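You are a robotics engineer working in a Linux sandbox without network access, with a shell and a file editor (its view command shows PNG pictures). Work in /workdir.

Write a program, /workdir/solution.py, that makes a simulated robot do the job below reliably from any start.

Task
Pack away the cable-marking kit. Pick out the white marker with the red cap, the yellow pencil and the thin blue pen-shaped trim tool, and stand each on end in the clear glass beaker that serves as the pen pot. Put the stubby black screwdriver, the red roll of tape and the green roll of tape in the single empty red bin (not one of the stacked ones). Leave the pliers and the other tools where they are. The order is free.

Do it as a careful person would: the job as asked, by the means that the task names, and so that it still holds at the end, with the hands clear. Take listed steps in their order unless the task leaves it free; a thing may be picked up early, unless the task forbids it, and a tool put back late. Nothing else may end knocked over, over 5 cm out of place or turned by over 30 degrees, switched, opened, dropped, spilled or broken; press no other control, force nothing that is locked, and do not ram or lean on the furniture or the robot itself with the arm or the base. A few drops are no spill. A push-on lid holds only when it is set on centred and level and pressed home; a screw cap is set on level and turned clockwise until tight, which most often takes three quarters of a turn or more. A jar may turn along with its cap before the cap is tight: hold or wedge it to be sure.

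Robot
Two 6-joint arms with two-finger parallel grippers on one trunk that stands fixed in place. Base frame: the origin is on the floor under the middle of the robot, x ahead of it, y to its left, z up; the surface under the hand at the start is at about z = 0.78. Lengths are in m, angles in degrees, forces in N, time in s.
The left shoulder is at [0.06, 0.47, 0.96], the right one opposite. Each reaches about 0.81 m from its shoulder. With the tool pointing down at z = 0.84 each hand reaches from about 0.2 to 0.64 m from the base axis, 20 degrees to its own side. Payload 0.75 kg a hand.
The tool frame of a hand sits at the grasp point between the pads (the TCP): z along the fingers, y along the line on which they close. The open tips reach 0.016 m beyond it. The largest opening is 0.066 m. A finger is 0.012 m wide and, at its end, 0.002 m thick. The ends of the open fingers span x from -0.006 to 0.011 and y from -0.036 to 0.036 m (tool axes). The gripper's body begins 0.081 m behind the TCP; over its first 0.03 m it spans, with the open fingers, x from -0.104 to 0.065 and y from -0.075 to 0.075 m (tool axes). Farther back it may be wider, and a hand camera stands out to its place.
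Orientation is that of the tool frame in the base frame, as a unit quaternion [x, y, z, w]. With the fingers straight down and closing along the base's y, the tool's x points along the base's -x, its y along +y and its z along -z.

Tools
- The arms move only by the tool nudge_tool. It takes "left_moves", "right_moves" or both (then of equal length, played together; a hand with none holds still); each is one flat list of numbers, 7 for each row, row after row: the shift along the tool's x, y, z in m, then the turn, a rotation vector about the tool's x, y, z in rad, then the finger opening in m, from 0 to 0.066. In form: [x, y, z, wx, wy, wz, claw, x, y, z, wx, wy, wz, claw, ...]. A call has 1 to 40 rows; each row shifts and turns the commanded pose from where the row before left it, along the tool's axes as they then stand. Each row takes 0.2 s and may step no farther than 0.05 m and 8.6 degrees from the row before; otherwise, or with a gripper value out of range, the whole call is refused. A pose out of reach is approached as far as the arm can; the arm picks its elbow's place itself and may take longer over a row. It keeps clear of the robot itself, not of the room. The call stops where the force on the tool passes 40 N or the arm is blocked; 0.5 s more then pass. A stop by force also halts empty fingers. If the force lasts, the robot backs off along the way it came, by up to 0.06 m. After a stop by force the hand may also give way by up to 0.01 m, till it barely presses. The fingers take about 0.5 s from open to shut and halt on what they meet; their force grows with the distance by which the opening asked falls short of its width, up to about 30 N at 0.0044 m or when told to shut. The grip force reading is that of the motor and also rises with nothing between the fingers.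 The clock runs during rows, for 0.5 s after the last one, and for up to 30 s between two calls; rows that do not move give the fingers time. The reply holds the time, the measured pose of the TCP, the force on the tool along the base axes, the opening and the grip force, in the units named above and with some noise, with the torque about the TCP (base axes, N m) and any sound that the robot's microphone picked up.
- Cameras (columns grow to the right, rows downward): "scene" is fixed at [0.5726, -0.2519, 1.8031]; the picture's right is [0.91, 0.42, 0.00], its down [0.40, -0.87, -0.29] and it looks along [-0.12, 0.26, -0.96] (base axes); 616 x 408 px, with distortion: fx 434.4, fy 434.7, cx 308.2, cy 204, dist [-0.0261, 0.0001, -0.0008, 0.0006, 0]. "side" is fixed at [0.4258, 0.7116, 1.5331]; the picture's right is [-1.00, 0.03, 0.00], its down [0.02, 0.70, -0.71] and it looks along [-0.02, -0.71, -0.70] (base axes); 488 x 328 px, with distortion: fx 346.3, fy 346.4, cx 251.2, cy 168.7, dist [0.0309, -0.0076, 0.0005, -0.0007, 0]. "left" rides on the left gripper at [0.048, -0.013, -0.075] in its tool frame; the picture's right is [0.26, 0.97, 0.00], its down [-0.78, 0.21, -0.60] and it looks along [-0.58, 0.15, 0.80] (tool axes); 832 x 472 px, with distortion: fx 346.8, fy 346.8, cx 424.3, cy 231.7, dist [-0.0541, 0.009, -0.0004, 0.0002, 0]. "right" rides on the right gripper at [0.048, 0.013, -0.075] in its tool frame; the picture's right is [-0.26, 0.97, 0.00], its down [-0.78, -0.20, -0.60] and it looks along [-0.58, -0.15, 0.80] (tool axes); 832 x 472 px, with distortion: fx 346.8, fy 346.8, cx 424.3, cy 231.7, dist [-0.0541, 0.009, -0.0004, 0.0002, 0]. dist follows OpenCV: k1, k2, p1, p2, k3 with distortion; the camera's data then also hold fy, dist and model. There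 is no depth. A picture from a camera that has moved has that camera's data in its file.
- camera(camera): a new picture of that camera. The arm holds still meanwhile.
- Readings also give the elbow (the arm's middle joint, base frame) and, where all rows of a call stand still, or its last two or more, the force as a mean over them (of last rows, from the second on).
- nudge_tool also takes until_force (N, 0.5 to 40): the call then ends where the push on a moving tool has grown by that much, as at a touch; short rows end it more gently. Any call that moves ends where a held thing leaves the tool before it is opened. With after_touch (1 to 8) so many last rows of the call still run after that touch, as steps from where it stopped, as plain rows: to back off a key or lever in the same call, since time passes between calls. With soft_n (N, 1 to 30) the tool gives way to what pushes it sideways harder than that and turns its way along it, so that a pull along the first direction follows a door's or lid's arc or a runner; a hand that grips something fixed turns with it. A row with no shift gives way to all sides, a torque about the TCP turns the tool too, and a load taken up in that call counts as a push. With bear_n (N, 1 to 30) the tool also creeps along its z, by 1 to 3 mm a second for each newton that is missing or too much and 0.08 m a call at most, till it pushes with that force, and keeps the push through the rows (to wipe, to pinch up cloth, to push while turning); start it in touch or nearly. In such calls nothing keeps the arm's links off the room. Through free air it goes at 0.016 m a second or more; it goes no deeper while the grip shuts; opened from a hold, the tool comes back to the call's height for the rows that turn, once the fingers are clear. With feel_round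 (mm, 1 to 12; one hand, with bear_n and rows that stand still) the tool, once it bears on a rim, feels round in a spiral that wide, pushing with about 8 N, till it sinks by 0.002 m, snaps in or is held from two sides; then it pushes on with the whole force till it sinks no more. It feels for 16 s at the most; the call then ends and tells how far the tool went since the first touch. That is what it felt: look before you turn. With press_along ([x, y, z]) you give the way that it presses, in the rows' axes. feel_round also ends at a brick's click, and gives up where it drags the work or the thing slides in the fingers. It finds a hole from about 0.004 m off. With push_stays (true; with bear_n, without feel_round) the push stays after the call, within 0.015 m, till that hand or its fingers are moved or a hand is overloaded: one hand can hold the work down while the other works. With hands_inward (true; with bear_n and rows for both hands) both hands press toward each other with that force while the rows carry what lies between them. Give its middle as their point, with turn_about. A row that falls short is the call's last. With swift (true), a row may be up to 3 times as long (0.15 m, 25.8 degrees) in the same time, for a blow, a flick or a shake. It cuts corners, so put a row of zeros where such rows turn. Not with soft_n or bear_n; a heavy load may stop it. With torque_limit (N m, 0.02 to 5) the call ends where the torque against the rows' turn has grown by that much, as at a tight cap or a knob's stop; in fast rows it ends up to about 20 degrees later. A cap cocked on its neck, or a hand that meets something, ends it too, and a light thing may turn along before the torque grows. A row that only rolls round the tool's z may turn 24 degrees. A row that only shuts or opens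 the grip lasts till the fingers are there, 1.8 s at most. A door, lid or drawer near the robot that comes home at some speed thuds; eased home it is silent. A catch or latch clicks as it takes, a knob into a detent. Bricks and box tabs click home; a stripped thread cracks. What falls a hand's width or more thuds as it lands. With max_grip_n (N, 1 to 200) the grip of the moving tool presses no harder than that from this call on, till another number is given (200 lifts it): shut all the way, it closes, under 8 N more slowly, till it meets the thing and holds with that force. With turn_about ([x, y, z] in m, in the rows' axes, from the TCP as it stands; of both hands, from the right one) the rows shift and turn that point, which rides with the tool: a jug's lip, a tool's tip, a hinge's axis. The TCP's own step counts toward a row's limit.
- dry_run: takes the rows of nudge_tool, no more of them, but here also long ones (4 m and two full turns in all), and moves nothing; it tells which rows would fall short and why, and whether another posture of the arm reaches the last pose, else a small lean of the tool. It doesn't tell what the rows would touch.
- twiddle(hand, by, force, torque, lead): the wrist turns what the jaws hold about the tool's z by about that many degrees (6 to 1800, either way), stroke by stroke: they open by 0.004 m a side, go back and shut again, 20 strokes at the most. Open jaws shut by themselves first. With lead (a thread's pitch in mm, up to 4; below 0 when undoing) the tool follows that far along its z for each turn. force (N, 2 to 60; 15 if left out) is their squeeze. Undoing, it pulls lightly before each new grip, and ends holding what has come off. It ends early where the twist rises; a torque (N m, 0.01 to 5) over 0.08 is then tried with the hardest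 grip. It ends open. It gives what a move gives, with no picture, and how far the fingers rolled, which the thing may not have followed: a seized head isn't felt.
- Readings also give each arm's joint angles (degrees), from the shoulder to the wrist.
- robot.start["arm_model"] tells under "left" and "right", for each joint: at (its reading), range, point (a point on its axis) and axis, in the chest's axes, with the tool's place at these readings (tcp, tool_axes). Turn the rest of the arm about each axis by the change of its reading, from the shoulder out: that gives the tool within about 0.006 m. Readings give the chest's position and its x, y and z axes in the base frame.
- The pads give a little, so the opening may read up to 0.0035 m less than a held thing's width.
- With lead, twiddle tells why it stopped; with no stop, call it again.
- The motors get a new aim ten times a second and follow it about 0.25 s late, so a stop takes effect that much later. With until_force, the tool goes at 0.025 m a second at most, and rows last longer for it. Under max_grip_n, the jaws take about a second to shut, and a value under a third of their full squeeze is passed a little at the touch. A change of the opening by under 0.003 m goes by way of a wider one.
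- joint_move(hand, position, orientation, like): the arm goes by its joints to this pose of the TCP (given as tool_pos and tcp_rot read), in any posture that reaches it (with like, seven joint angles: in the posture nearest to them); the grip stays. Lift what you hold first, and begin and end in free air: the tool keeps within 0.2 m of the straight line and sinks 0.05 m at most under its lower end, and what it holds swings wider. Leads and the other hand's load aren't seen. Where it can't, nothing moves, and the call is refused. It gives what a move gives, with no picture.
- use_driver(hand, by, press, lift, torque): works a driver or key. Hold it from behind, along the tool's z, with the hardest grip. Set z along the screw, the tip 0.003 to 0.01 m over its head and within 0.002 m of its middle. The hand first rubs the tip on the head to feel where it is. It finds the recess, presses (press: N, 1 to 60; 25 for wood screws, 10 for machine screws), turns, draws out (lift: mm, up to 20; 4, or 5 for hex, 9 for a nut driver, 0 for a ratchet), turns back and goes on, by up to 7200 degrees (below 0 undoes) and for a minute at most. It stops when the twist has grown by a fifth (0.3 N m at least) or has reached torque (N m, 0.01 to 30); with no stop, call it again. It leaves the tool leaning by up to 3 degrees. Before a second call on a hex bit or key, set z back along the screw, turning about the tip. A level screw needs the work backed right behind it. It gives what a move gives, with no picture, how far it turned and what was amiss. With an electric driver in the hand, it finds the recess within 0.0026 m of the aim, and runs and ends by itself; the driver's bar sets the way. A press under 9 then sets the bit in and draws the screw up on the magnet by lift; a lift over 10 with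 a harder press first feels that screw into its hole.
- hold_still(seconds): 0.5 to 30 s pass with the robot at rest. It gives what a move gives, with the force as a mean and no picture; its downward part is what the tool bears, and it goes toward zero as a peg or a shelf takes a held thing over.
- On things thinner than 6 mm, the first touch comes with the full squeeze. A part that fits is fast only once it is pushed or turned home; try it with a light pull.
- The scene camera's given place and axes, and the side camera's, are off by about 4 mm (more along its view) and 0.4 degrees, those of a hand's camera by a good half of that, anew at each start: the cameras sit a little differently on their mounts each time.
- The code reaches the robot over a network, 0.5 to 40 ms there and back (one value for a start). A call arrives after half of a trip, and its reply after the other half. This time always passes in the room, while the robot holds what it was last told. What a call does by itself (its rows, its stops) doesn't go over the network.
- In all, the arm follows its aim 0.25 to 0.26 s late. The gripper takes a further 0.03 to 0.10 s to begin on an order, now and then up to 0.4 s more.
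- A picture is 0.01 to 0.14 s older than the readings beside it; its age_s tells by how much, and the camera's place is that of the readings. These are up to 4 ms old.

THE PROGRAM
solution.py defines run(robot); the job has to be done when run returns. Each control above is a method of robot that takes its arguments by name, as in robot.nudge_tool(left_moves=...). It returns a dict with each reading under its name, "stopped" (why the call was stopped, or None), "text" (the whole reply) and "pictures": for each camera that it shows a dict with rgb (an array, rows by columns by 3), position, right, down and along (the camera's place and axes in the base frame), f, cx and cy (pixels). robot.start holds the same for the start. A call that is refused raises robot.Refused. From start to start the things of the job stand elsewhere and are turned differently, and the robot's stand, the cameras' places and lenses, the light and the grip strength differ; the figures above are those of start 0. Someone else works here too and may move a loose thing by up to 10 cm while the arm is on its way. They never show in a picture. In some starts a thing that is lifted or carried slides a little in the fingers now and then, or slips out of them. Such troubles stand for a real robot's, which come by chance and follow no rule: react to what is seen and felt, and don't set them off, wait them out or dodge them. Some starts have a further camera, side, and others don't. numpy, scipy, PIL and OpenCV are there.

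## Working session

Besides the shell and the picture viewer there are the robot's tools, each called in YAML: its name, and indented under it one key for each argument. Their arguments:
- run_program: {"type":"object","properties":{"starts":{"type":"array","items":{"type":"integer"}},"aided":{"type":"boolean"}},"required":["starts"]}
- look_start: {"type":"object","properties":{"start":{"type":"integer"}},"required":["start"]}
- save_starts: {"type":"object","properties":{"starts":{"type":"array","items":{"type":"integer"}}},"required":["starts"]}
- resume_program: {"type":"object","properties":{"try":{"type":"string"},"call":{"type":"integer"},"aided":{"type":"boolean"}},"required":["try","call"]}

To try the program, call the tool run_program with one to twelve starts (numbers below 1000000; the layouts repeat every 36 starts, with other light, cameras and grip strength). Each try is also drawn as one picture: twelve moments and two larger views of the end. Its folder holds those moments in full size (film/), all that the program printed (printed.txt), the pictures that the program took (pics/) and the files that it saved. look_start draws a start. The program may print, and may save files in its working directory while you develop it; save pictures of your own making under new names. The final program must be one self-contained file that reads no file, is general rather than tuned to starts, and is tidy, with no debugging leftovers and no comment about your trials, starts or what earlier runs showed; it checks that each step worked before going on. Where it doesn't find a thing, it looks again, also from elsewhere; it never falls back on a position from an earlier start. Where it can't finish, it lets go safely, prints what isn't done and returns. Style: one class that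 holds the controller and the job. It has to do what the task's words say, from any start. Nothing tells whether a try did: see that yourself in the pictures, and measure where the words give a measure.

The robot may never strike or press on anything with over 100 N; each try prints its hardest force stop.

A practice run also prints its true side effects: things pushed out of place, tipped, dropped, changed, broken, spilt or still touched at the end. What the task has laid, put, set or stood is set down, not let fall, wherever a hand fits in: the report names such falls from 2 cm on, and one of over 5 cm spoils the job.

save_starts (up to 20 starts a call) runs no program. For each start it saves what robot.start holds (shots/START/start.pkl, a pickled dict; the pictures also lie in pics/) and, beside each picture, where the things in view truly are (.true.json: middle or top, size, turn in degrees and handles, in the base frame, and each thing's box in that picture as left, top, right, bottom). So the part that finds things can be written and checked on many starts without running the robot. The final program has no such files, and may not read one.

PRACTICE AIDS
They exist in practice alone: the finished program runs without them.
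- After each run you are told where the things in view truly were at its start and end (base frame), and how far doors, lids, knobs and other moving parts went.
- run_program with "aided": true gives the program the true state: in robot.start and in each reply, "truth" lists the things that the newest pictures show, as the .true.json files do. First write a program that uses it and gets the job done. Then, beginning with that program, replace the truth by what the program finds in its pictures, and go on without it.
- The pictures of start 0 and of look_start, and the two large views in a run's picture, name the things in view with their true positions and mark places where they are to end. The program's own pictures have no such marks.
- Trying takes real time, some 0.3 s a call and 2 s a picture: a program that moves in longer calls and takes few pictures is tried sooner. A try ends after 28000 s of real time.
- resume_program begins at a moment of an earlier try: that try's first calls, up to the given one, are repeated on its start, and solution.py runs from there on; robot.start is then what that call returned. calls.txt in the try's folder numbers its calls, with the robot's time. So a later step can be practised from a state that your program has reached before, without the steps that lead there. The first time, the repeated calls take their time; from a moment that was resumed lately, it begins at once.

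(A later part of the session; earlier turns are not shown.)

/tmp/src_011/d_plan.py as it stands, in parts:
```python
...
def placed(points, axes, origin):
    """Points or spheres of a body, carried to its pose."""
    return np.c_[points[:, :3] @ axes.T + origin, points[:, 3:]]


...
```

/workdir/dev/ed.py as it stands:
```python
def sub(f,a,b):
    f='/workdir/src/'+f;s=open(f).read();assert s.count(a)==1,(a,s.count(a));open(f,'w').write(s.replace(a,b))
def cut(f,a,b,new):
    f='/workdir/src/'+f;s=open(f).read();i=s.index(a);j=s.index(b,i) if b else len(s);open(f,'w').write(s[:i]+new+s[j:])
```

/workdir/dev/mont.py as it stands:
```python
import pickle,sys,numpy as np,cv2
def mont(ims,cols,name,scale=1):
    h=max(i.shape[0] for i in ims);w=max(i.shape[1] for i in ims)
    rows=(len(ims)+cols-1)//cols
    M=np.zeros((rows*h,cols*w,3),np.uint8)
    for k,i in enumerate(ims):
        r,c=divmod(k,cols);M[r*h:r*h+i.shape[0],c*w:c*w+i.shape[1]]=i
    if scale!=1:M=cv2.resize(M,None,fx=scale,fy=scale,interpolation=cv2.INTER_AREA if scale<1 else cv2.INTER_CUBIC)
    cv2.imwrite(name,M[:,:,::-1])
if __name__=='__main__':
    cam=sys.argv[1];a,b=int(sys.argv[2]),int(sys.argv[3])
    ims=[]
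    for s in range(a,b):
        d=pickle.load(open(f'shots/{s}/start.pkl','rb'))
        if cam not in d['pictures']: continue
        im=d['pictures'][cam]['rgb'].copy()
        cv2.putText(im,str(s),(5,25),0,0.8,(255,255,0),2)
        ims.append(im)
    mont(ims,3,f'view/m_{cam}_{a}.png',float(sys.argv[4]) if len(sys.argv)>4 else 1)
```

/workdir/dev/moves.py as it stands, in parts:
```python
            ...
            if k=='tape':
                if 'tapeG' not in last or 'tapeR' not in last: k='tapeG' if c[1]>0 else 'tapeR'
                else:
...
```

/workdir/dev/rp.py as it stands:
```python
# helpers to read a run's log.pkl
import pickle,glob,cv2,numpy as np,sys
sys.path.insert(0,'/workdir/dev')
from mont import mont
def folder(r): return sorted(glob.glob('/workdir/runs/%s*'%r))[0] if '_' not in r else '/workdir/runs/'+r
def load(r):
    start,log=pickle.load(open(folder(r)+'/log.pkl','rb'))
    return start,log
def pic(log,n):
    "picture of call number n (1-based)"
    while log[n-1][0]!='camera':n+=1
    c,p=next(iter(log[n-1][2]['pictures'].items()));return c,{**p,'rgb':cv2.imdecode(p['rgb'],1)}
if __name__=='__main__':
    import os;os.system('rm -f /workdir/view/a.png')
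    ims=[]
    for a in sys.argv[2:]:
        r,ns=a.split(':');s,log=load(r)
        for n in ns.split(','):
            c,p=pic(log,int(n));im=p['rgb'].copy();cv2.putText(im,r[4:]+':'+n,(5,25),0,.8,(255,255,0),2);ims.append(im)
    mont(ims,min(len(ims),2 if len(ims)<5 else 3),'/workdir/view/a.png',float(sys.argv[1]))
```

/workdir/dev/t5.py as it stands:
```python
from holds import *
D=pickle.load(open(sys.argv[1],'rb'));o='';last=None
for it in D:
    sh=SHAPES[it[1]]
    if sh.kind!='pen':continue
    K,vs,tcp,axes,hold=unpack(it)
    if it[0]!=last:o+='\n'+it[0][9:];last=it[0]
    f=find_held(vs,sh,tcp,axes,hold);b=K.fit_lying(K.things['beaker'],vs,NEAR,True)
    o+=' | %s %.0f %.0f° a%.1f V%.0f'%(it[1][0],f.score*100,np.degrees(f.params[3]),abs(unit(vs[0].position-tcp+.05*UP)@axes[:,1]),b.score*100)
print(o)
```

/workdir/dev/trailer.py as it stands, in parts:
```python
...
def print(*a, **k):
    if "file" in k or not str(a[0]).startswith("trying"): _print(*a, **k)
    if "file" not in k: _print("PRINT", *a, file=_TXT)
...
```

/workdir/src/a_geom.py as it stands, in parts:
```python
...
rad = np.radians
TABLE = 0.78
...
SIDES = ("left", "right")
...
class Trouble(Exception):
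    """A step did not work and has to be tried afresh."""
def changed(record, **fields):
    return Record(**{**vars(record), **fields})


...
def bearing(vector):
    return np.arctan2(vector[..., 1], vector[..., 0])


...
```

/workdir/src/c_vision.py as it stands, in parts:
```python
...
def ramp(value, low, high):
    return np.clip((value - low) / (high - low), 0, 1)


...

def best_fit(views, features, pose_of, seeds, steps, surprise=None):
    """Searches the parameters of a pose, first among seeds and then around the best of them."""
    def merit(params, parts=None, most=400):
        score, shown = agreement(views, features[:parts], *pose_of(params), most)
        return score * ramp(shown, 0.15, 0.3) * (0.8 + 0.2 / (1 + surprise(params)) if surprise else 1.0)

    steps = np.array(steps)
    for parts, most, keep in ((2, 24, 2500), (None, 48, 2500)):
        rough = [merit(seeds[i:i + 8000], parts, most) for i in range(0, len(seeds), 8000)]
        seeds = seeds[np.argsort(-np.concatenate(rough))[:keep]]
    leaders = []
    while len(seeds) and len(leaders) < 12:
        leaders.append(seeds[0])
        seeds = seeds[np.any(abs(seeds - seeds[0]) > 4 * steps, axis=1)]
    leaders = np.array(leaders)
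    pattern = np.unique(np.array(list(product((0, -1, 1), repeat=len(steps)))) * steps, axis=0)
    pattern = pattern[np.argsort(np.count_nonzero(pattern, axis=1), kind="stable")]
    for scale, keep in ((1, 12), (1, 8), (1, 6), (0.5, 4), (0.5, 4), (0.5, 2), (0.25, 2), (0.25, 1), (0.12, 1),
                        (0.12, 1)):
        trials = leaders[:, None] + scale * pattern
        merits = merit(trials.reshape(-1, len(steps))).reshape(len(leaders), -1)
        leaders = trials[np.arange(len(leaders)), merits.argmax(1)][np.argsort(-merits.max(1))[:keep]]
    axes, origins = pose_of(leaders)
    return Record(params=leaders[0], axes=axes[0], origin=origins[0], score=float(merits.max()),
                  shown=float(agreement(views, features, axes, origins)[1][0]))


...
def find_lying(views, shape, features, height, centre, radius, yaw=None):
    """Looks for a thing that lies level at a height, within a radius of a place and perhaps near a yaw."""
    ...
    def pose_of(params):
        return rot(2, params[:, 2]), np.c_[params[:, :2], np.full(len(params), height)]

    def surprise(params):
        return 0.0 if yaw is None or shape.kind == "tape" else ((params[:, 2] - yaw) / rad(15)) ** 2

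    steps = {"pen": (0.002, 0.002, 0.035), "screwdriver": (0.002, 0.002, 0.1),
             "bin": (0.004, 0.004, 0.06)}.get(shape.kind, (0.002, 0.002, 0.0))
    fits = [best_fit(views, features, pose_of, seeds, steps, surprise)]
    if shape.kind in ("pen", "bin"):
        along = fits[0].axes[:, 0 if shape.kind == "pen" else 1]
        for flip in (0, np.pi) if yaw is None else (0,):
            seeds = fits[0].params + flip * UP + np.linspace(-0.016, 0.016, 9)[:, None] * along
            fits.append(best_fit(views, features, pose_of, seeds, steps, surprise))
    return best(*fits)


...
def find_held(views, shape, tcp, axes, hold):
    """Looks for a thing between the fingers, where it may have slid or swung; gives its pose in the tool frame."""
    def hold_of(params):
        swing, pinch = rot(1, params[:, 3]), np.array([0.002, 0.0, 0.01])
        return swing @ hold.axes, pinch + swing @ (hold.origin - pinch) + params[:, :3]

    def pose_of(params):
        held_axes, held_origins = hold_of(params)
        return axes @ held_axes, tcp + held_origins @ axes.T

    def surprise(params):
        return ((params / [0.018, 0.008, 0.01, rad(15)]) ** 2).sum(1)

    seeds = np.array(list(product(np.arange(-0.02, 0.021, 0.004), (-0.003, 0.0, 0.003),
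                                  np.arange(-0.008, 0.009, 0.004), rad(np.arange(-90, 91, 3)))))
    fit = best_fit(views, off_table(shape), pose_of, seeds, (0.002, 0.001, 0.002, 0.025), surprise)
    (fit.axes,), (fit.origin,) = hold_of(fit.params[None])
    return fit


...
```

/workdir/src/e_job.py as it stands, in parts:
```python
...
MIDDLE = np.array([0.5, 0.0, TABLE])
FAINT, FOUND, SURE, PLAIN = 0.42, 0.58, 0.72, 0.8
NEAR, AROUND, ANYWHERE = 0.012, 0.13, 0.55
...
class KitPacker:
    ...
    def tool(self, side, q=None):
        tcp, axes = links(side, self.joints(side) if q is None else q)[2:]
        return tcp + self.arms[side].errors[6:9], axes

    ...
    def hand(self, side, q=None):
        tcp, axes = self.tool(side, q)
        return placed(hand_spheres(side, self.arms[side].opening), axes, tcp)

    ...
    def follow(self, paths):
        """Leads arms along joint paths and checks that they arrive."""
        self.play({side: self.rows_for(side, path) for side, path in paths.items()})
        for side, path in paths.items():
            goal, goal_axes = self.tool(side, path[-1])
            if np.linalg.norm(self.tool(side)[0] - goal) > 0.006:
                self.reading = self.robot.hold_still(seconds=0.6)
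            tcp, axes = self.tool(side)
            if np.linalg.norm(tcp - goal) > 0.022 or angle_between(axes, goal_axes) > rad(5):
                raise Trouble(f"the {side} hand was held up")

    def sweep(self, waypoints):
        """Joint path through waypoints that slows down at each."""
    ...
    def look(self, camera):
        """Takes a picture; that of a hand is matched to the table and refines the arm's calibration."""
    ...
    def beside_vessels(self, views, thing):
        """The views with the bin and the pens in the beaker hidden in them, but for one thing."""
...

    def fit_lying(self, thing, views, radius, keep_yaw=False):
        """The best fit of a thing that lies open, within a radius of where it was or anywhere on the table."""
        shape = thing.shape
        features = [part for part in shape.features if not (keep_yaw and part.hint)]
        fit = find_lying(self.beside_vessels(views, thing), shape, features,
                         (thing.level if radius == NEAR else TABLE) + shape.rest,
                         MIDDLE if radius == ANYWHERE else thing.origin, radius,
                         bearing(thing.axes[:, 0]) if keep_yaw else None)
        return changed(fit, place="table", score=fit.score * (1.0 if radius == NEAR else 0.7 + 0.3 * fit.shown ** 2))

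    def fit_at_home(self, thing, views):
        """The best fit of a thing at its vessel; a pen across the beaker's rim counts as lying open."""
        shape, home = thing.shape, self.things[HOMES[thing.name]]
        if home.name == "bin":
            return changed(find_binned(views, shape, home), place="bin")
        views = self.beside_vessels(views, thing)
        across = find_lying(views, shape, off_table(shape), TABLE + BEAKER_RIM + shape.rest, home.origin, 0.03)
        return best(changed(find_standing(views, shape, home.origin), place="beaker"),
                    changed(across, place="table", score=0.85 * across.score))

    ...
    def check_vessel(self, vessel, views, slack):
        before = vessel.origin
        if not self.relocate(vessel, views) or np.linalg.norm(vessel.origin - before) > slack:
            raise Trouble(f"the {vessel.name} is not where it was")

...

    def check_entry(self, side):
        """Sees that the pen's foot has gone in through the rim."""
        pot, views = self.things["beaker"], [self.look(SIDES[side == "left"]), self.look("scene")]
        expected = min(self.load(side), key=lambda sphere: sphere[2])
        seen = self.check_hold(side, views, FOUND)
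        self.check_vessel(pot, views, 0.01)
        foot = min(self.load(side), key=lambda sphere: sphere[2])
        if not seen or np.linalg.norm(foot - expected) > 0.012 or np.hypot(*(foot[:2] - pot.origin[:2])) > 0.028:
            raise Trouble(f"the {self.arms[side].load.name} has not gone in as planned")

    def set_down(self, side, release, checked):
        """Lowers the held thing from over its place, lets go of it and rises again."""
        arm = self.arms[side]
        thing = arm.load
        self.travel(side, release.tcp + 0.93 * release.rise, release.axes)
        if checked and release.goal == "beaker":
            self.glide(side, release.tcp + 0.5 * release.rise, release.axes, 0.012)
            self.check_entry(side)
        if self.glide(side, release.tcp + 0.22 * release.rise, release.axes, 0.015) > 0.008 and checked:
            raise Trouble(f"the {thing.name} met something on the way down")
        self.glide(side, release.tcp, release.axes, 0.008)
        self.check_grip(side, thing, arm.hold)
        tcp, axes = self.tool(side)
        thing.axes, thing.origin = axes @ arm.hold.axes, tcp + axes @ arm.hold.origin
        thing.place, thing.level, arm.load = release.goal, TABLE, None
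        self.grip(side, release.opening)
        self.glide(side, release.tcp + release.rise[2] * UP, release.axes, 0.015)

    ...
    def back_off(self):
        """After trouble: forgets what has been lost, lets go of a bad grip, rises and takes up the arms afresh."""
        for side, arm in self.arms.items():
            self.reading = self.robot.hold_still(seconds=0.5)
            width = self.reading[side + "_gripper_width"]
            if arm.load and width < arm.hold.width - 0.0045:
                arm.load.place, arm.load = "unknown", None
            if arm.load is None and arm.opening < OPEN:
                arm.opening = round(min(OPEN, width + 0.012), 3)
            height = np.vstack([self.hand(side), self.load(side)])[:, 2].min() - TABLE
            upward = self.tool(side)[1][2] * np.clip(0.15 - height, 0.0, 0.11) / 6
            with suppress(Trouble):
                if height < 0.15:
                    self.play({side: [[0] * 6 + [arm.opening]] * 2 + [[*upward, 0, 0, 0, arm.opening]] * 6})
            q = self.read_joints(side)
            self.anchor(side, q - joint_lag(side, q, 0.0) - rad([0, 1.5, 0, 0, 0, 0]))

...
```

```bash
cd /workdir && awk '/PUT t=463/{f=1} f{print} /PICK/{if(f)exit}' runs/012_start30/log.txt | cut -c1-170 | head -50; python3 dev/moves.py 012_start30 | tr '|' '\n' | awk '$1>=82 && $1<=110'; python3 dev/rp.py 0.8 012_start30:84,88,89,95; python3 - <<'E'
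import sys;sys.path.insert(0,'/workdir/dev')
import rp,numpy as np
s,log=rp.load('012_start30')
for n in range(86,96):
    name,kw,r=log[n-1];print(n,name,[ (k,len(v)//7) for k,v in kw.items() if 'moves' in k],r['time_s'],r['left_tool_pos'],r['left_force'],r['left_gripper_width'],r['right_tool_pos'])
E
```

```text
PUT t=463 n=81 left beaker
  release beaker 0.3 [-0.54   0.1   -0.012  0.002  0.003] 1.5s
   glide 82 l to [ 518.1  195.9 1020.7] off [-1.3  0.1 -2.1] 0.4 deg Fz 5.9 w 0.0152 HOLD err [-6  4  1] tilt 84
   glide 83 r to [ 423.5   33.7 1016.4] off [-1.3 -1.  -0.3] 0.3 deg Fz -6.9 w 0.0656 
   grain 84 False 0.84 shift [ 0.3 -0.1 -0.3] 0.3s
   held red 0.84 sh 0.98 [1. 0. 2.] swing 0.2
   table beaker table 2 0.012 0.74 sh 1.00 [515.  197.8 780. ] yaw 0 err [ -4   5 -47] tilt 0 0.1s
  release beaker 0.3 [-0.54   0.1   -0.012  0.002  0.003] 1.5s
   glide 86 l to [ 515.6  197.3 1014. ] off [-0.2  0.5 -1.6] 0.6 deg Fz 5.6 w 0.0152 HOLD err [-4  3  0] tilt 84
   glide 87 l to [510.9 201.  964.6] off [-0.6 -0.2 -1.6] 0.7 deg Fz 6.4 w 0.0152 HOLD err [-5  3  0] tilt 84
   grain 88 False 0.83 shift [-0.1  0.6  0.3] 0.5s
   held red 0.78 sh 0.30 [  7.2   5.4 -11.2] swing 80.7
   table beaker table 2 0.012 0.71 sh 1.00 [515.  197.8 780. ] yaw 0 err [ -4   5 -47] tilt 0 0.1s
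   table beaker table 2 0.13 0.64 sh 1.00 [514.3 196.5 780. ] yaw 0 err [ -5   4 -47] tilt 0 0.2s
PRINT trying again: the marker has not gone in as planned
BACK_OFF t=485 n=89 
TAKE_STOCK t=491 n=93 
   table bin table 1 0.012 0.84 sh 1.00 [ 365.5 -105.   780. ] yaw 179 err [ -3   3 -40] tilt 0 0.1s
   table beaker table 1 0.012 0.21 sh 1.00 [511.  217.8 780. ] yaw 0 err [ 63 -76 -47] tilt 0 0.0s
   table beaker table 1 0.13 0.77 sh 1.00 [443.3 298.5 780. ] yaw 0 err [ -5   5 -47] tilt 0 0.1s
   table pencil table 1 0.55 0.26 sh 1.00 [575.3  32.1 783. ] yaw -119 err [ 128 -250  -57] tilt 66 0.3s
   table trim tool table 1 0.012 0.15 sh 1.00 [584.5 234.  783. ] yaw 30 err [133 -34 -95] tilt 0 0.1s
   table trim tool table 1 0.13 0.69 sh 0.78 [453.2 309.3 783. ] yaw 48 err [  1  41 -95] tilt 0 0.4s
   table red tape table 1 0.55 0.57 sh 1.00 [655.5 177.5 789.5] yaw 0 err [283 240  -3] tilt 0 0.1s
   table green tape table 1 0.55 0.55 sh 1.00 [ 773.  -198.3  789.5] yaw 0 err [409 -65  -3] tilt 0 0.1s
   table screwdriver table 1 0.55 0.56 sh 0.55 [ 658.3 -366.3  796.5] yaw 16 err [ 314 -252  -21] tilt 4 0.7s
PUT t=497 n=95 left beaker
  release beaker 651.3 [ 0.429  0.836 -0.031 -0.006  0.034] 2.5s
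LAY_ASIDE t=497 n=95 left
  release table 7.7 [ 0.491  0.578  2.206 -0.411] 0.4s
   glide 97 l to [521.2 533.7 863.5] off [ 4.  -2.6  7.2] 2.6 deg Fz 11.6 w 0.0192 HOLD err [-7 60 35] tilt 68
   glide 99 l to [521.2 533.7 859.3] off [ 4.4 -2.7  9.9] 2.6 deg Fz 15.3 w 0.0196 HOLD err [-7 59 34] tilt 66
PRINT trying again: the left hand was held up
BACK_OFF t=514 n=101 
TAKE_STOCK t=520 n=106 
   table bin table 1 0.012 0.84 sh 1.00 [ 365.5 -105.   780. ] yaw 179 err [ -3   3 -40] tilt 0 0.1s
   table beaker table 1 0.012 0.82 sh 1.00 [443.5 298.5 780. ] yaw 0 err [ -5   5 -47] tilt 0 0.0s
   table pencil table 1 0.55 0.26 sh 1.00 [574.9  32.1 783. ] yaw -119 err [ 128 -250  -57] tilt 66 0.3s
   table trim tool table 1 0.012 0.83 sh 0.78 [453.2 309.3 783. ] yaw 48 err [  1  41 -95] tilt 0 0.2s
   table red tape table 1 0.55 0.57 sh 1.00 [655.5 177.5 789.5] yaw 0 err [283 240  -3] tilt 0 0.1s
   table green tape table 1 0.55 0.55 sh 1.00 [ 773.  -198.3  789.5] yaw 0 err [409 -65  -3] tilt 0 0.0s
   table screwdriver table 1 0.55 0.56 sh 0.55 [ 658.3 -366.3  796.5] yaw 17 err [ 314 -252  -21] tilt 4 0.5s
PUT t=525 n=108 left beaker
  release beaker 650.8 [ 0.43   0.836 -0.031 -0.006  0.034] 2.0s
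LAY_ASIDE t=525 n=108 left
  release table 7.7 [ 0.491  0.578  2.206 -0.411] 0.3s
   glide 109 l to [521.2 533.7 863.5] off [ 1.5  1.7 -0.7] 0.7 deg Fz 4.7 w 0.0157 HOLD err [-12  38  27] tilt 37
   glide 110 l to [521.2 533.7 859.3] off [ 0.9  1.2 -0.8] 0.6 deg Fz 3.9 w 0.0157 HOLD err [-12  38  27] tilt 37
   glide 111 l to [521.2 533.7 816.7] off [2.5 0.5 2.5] 0.4 deg Fz 9.4 w 0.0157 HOLD err [-12  29  11] tilt 18
   glide 113 l to [521.2 533.7 803.5] off [3.6 1.9 5.5] 0.8 deg Fz 14.1 w 0.0158 HOLD err [-12  28   7] tilt 16
 82 nudge marker [527 190 966] d [108 -56  99] yaw 155.0 tilt 84 
 82 nudge tapeR [ 364 -133  792] d [ -9 -70   0] yaw 160.0 tilt 0 
 82 nudge tapeR [373 -63 792] d [ 9 70  0] yaw -160.0 tilt 0 
 83 nudge tapeR [ 364 -133  792] d [ -9 -70   0] yaw 160.0 tilt 0 
 83 nudge tapeR [373 -63 792] d [ 9 70  0] yaw -160.0 tilt 0 
 84 camer tapeR [ 364 -133  792] d [ -9 -70   0] yaw 160.0 tilt 0 
 84 camer tapeR [373 -63 792] d [ 9 70  0] yaw -160.0 tilt 0 
 85 camer tapeR [ 364 -133  792] d [ -9 -70   0] yaw 160.0 tilt 0 
 85 camer tapeR [373 -63 792] d [ 9 70  0] yaw -160.0 tilt 0 
 86 nudge marker [525 192 959] d [-2  2 -7] yaw 153.0 tilt 84 
 86 nudge tapeR [ 364 -133  792] d [ -9 -70   0] yaw 160.0 tilt 0 
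 86 nudge tapeR [373 -63 792] d [ 9 70  0] yaw -160.0 tilt 0 
 87 nudge marker [520 195 910] d [ -5   3 -49] yaw 154.0 tilt 84 
 87 nudge tapeR [ 364 -133  792] d [ -9 -70   0] yaw 160.0 tilt 0 
 87 nudge tapeR [373 -63 792] d [ 9 70  0] yaw -160.0 tilt 0 
 88 camer tapeR [ 364 -133  792] d [ -9 -70   0] yaw 160.0 tilt 0 
 88 camer tapeR [373 -63 792] d [ 9 70  0] yaw -160.0 tilt 0 
 89 camer tapeR [ 364 -133  792] d [ -9 -70   0] yaw 160.0 tilt 0 
 89 camer tapeR [373 -63 792] d [ 9 70  0] yaw -160.0 tilt 0 
 90 hold_ tapeR [ 364 -133  792] d [ -9 -70   0] yaw 160.0 tilt 0 
 90 hold_ tapeR [373 -63 792] d [ 9 70  0] yaw -160.0 tilt 0 
 91 joint marker [520 195 913] d [0 0 3] yaw 154.0 tilt 85 
 91 joint tapeR [ 364 -133  792] d [ -9 -70   0] yaw 160.0 tilt 0 
 91 joint tapeR [373 -63 792] d [ 9 70  0] yaw -160.0 tilt 0 
 92 hold_ tapeR [ 364 -133  792] d [ -9 -70   0] yaw 160.0 tilt 0 
 92 hold_ tapeR [373 -63 792] d [ 9 70  0] yaw -160.0 tilt 0 
 93 joint tapeR [ 364 -133  792] d [ -9 -70   0] yaw 160.0 tilt 0 
 93 joint tapeR [373 -63 792] d [ 9 70  0] yaw -160.0 tilt 0 
 94 nudge marker [ 169  449 1031] d [-351  254  118] yaw -179.0 tilt 8 
 94 nudge beaker [448 294 827] d [-71 101   0] yaw 85.0 tilt 0 
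 94 nudge pencil [447 282 840] d [-68 101   0] yaw 173.0 tilt 66 
 94 nudge trim [452 268 878] d [-64 102   0] yaw -42.0 tilt 0 
 94 nudge tapeR [ 364 -133  792] d [ -9 -70   0] yaw 160.0 tilt 0 
 94 nudge tapeR [373 -63 792] d [ 9 70  0] yaw -160.0 tilt 0 
 95 camer tapeR [ 364 -133  792] d [ -9 -70   0] yaw 160.0 tilt 0 
 95 camer tapeR [373 -63 792] d [ 9 70  0] yaw -160.0 tilt 0 
 96 nudge marker [501 514 832] d [ 332   65 -199] yaw -173.0 tilt 68 
 96 nudge tapeR [ 364 -133  792] d [ -9 -70   0] yaw 160.0 tilt 0 
 96 nudge tapeR [373 -63 792] d [ 9 70  0] yaw -160.0 tilt 0 
 97 hold_ tapeR [ 364 -133  792] d [ -9 -70   0] yaw 160.0 tilt 0 
 97 hold_ tapeR [373 -63 792] d [ 9 70  0] yaw -160.0 tilt 0 
 98 nudge tapeR [ 364 -133  792] d [ -9 -70   0] yaw 160.0 tilt 0 
 98 nudge tapeR [373 -63 792] d [ 9 70  0] yaw -160.0 tilt 0 
 99 hold_ tapeR [ 364 -133  792] d [ -9 -70   0] yaw 160.0 tilt 0 
 99 hold_ tapeR [373 -63 792] d [ 9 70  0] yaw -160.0 tilt 0 
 100 nudge marker [507 519 816] d [  6   5 -16] yaw -175.0 tilt 52 
 100 nudge tapeR [ 364 -133  792] d [ -9 -70   0] yaw 160.0 tilt 0 
 100 nudge tapeR [373 -63 792] d [ 9 70  0] yaw -160.0 tilt 0 
 101 hold_ tapeR [ 364 -133  792] d [ -9 -70   0] yaw 160.0 tilt 0 
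 101 hold_ tapeR [373 -63 792] d [ 9 70  0] yaw -160.0 tilt 0 
 102 hold_ marker [505 519 814] d [-2  0 -2] yaw -176.0 tilt 48 
 102 hold_ tapeR [ 364 -133  792] d [ -9 -70   0] yaw 160.0 tilt 0 
 102 hold_ tapeR [373 -63 792] d [ 9 70  0] yaw -160.0 tilt 0 
 103 nudge marker [502 536 874] d [-3 17 60] yaw 148.0 tilt 37 
 103 nudge tapeR [ 364 -133  792] d [ -9 -70   0] yaw 160.0 tilt 0 
 103 nudge tapeR [373 -63 792] d [ 9 70  0] yaw -160.0 tilt 0 
 104 joint tapeR [ 364 -133  792] d [ -9 -70   0] yaw 160.0 tilt 0 
 104 joint tapeR [373 -63 792] d [ 9 70  0] yaw -160.0 tilt 0 
 105 hold_ marker [502 536 877] d [0 0 3] yaw 148.0 tilt 37 
 105 hold_ tapeR [ 364 -133  792] d [ -9 -70   0] yaw 160.0 tilt 0 
 105 hold_ tapeR [373 -63 792] d [ 9 70  0] yaw -160.0 tilt 0 
 106 joint tapeR [ 364 -133  792] d [ -9 -70   0] yaw 160.0 tilt 0 
 106 joint tapeR [373 -63 792] d [ 9 70  0] yaw -160.0 tilt 0 
 107 nudge marker [ 182  450 1054] d [-320  -86  177] yaw -179.0 tilt 30 
 107 nudge tapeR [ 364 -133  792] d [ -9 -70   0] yaw 160.0 tilt 0 
 107 nudge tapeR [373 -63 792] d [ 9 70  0] yaw -160.0 tilt 0 
 108 camer tapeR [ 364 -133  792] d [ -9 -70   0] yaw 160.0 tilt 0 
 108 camer tapeR [373 -63 792] d [ 9 70  0] yaw -160.0 tilt 0 
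 109 nudge marker [505 542 833] d [ 323   92 -221] yaw 146.0 tilt 37 
 109 nudge tapeR [ 364 -133  792] d [ -9 -70   0] yaw 160.0 tilt 0 
 109 nudge tapeR [373 -63 792] d [ 9 70  0] yaw -160.0 tilt 0 
 110 nudge marker [504 542 829] d [-1  0 -4] yaw 146.0 tilt 37 
 110 nudge tapeR [ 364 -133  792] d [ -9 -70   0] yaw 160.0 tilt 0 
 110 nudge tapeR [373 -63 792] d [ 9 70  0] yaw -160.0 tilt 0 
86 nudge_tool [('left_moves', 2)] 483.4 [0.5164, 0.1897, 1.0157] [2.6, -0.6, 5.6] 0.0152 [0.4234, 0.042, 1.0224]
87 nudge_tool [('left_moves', 6)] 485.2 [0.5112, 0.1919, 0.9664] [2.6, -2.3, 6.4] 0.0152 [0.4235, 0.0422, 1.0225]Traceback (most recent call last):
  File "<stdin>", line 5, in <module>
KeyError: 'time_s'
```

View /workdir/view/a.png

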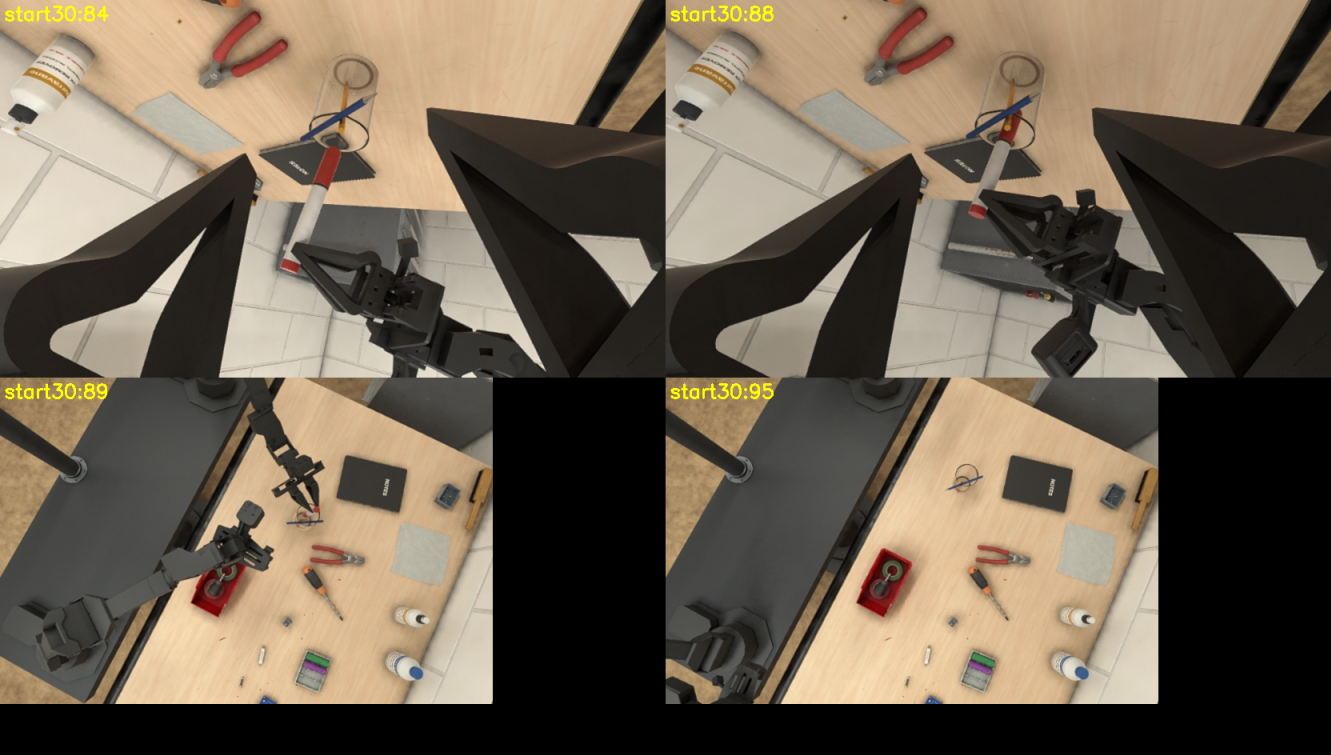

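```bash
cd /workdir/dev; python3 - <<'E'
from ed import *
sub('c_vision.py','def best_fit(views, features, pose_of, seeds, steps, surprise=None):','def best_fit(views, features, pose_of, seeds, steps, favour=lambda params, shown: 1.0):')
sub('c_vision.py','(0.8 + 0.2 / (1 + surprise(params)) if surprise else 1.0)','favour(params, shown)')
sub('c_vision.py','''    def surprise(params):
        return 0.0 if yaw is None or shape.kind == "tape" else ((params[:, 2] - yaw) / rad(15)) ** 2
''','''    def favour(params, _):
        return 1.0 if yaw is None else 0.8 + 0.2 / (1 + ((params[:, 2] - yaw) / rad(15)) ** 2)
''')
sub('c_vision.py','fits = [best_fit(views, features, pose_of, seeds, steps, surprise)]','fits = [best_fit(views, features, pose_of, seeds, steps, favour)]')
sub('c_vision.py','fits.append(best_fit(views, features, pose_of, seeds, steps, surprise))','fits.append(best_fit(views, features, pose_of, seeds, steps, favour))')
sub('c_vision.py','''    def surprise(params):
        return ((params / [0.018, 0.008, 0.01, rad(15)]) ** 2).sum(1)
''','''    def favour(params, shown):
        surprise = ((params / [0.022, 0.01, 0.012, rad(18)]) ** 2).sum(1)
        return (0.7 + 0.3 / (1 + surprise)) * (0.6 + 0.4 * ramp(shown, 0.3, 0.6))
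''')
sub('c_vision.py','(0.002, 0.001, 0.002, 0.025), surprise)','(0.002, 0.001, 0.002, 0.025), favour)')
cut('e_job.py','    def check_entry','    def set_down','''    def check_entry(self, side):
        """Sees that the pen's foot has gone in through the rim."""
        arm, pot, (tcp, axes) = self.arms[side], self.things["beaker"], self.tool(side)
        views = [self.look(SIDES[side == "left"]), self.look("scene")]
        self.check_vessel(pot, views, 0.01)
        fit, expected = find_held(views, arm.load.shape, tcp, axes, arm.hold), self.load(side)[:, :3]
        seen, foot = placed(arm.load.shape.spheres[:, :3], axes @ fit.axes, tcp + axes @ fit.origin), expected.argmin(0)[2]
        if (fit.score < FAINT or np.linalg.norm(seen[foot] - expected[foot]) > 0.012
                or np.hypot(*(seen[foot] - pot.origin)[:2]) > 0.028):
            raise Trouble(f"the {arm.load.name} has not gone in as planned")

''')
sub('e_job.py','''        seen, foot = placed(arm.load.shape.spheres[:, :3], axes @ fit.axes, tcp + axes @ fit.origin), expected.argmin(0)[2]
''','''        seen = placed(arm.load.shape.spheres[:, :3], axes @ fit.axes, tcp + axes @ fit.origin)
        foot = expected[:, 2].argmin()
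''')
sub('e_job.py','''            height = np.vstack([self.hand(side), self.load(side)])[:, 2].min() - TABLE
            upward = self.tool(side)[1][2] * np.clip(0.15 - height, 0.0, 0.11) / 6
''','''            tcp, axes = self.tool(side)
            dangle = np.linalg.norm(self.load(side)[:, :3] - tcp, axis=1).max(initial=0.0)
            height = min(self.hand(side)[:, 2].min(), tcp[2] - dangle) - TABLE
            upward = axes[2] * np.clip(0.15 - height, 0.0, 0.12) / 6
''')
cut('e_job.py','    def fit_lying','    def fit_at_home','''    def fit_lying(self, thing, views, radius, keep_yaw=False):
        """The best fit of a thing that lies open, within a radius of where it was or anywhere on the table."""
        shape, pot = thing.shape, self.things["beaker"]
        level = thing.level if radius == NEAR else TABLE
        features = [part for part in shape.features if not (keep_yaw and part.hint)]
        fit = find_lying(self.beside_vessels(views, thing), shape, features, level + shape.rest,
                         MIDDLE if radius == ANYWHERE else thing.origin, radius,
                         bearing(thing.axes[:, 0]) if keep_yaw else None)
        if radius > NEAR:
            fit.score *= 0.7 + 0.3 * fit.shown ** 2
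        if shape.kind == "pen" and pot.place == "table":
            gap = np.linalg.norm(placed(shape.points, fit.axes, fit.origin) - pot.origin, axis=1).min()
            fit.score *= 0.5 if gap < 0.024 else 1.0
        return changed(fit, place="table")

''')
# quieter tape tracking in the dev trace
s=open('moves.py').read()
s=s.replace("if 'tapeG' not in last or 'tapeR' not in last: k='tapeG' if c[1]>0 else 'tapeR'","if 'tapeG' not in last or 'tapeR' not in last: k='tapeG' if (c[1]>0 or 'tapeR' in last) else 'tapeR'")
open('moves.py','w').write(s)
E
export OMP_NUM_THREADS=1; python3 holds.py '012_*' /tmp/k12.pkl; python3 t5.py /tmp/k12.pkl;  python3 t5.py /tmp/k11.pkl | sed 's/ a0\.[0-9] V..//g'; ./build.sh dev
```

```text
6

30 | p 92 1° a0.6 V82 | p 91 1° a0.6 V83 | m 84 0° a0.9 V74 | m 78 0° a0.9 V71 | m 88 -0° a1.0 V73 | m 88 -0° a0.9 V70

22 | t 95 1° | t 97 -0° | p 91 -2° | p 90 -0° | m 98 0° | m 98 -0°
23 | t 93 -2° | t 96 -1° | p 85 2° | p 92 -1° | m 79 0° | m 83 -3°
24 | t 86 2° | t 98 0° | p 90 1° | p 92 -0° | m 97 -1° | m 94 0°
25 | t 96 0° | t 99 0° | p 83 -3° | p 89 0° | m 84 -3° | m 82 -0°
26 | t 91 1° | t 98 0° | p 88 1° | p 92 0° | m 96 0° | m 94 0°
27 | t 90 -1° | t 98 0° | p 88 0° | p 97 0° | m 83 -0° | m 88 0°
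28 | t 96 0° | t 98 -0° | p 98 -1° | p 97 -0° | m 94 1° | m 97 0°
29 | t 94 -2° | t 98 0° | p 95 1° | p 94 0° | m 96 4° | m 97 0°
30 | t 98 -1° | t 78 8° | t 93 2° | p 92 -2° | p 80 -5° | m 86 0° | m 86 1°
31 | t 93 -1° | t 96 -0° | p 92 -0° | p 94 -1° | m 98 1° | m 97 -0° | m 98 0° | m 97 -1°
32 | t 94 -1° | t 98 0° | p 95 1° | p 93 -1° | m 89 1° | m 90 -1°
33 | t 93 -0° | t 98 -0° | p 84 0° | p 90 1° | m 86 -1° | m 90 0°
1714 lines
```

resume_program:
  try: "011_start30"
  call: 99
  aided: true

```text
start 30: the program ran to its end; ended at 522 s after 98 calls; force stops 0; side effects: none; picture: runs/014_start30/film.png
truly, at the start (base frame, m): marker pen middle [0.418, 0.246, 0.789], turned -83.0 degrees; lab beaker middle [0.519, 0.193, 0.827], turned 68.0 degrees; pencil middle [0.271, 0.286, 0.783], turned 43.0 degrees; trim tool middle [0.454, 0.047, 0.783], turned 71.0 degrees; stubby screwdriver middle [0.438, -0.292, 0.796], turned 88.0 degrees; stacking parts bin middle [0.369, -0.108, 0.82], turned 179.0 degrees; insulating tape middle [0.506, -0.17, 0.789], turned 152.0 degrees; insulating tape middle [0.624, 0.257, 0.789], turned 84.0 degrees; pliers middle [0.673, 0.128, 0.788], turned 18.0 degrees; nine volt battery middle [0.61, -0.12, 0.804], turned -102.0 degrees
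truly, at the end (base frame, m): marker pen middle [0.521, 0.212, 0.85], turned -149.0 degrees; lab beaker middle [0.519, 0.193, 0.827], turned 68.0 degrees; pencil middle [0.526, 0.196, 0.837], turned -39.0 degrees; trim tool middle [0.535, 0.189, 0.841], turned 44.0 degrees; stubby screwdriver middle [0.369, -0.107, 0.818], turned 86.0 degrees; stacking parts bin middle [0.369, -0.108, 0.82], turned 179.0 degrees; insulating tape middle [0.364, -0.133, 0.792], turned 160.0 degrees; insulating tape middle [0.373, -0.063, 0.792], turned -160.0 degrees; black test probe middle [0.43, -0.644, 0.79], turned -87.0 degrees; glass fuse middle [0.58, -0.45, 0.783], turned -20.0 degrees
truly, parts that move: spray button slides from 0 (shut) to 6 (open) mm: -0 at the start, -0 to -0 on the way, -0 at the end
```

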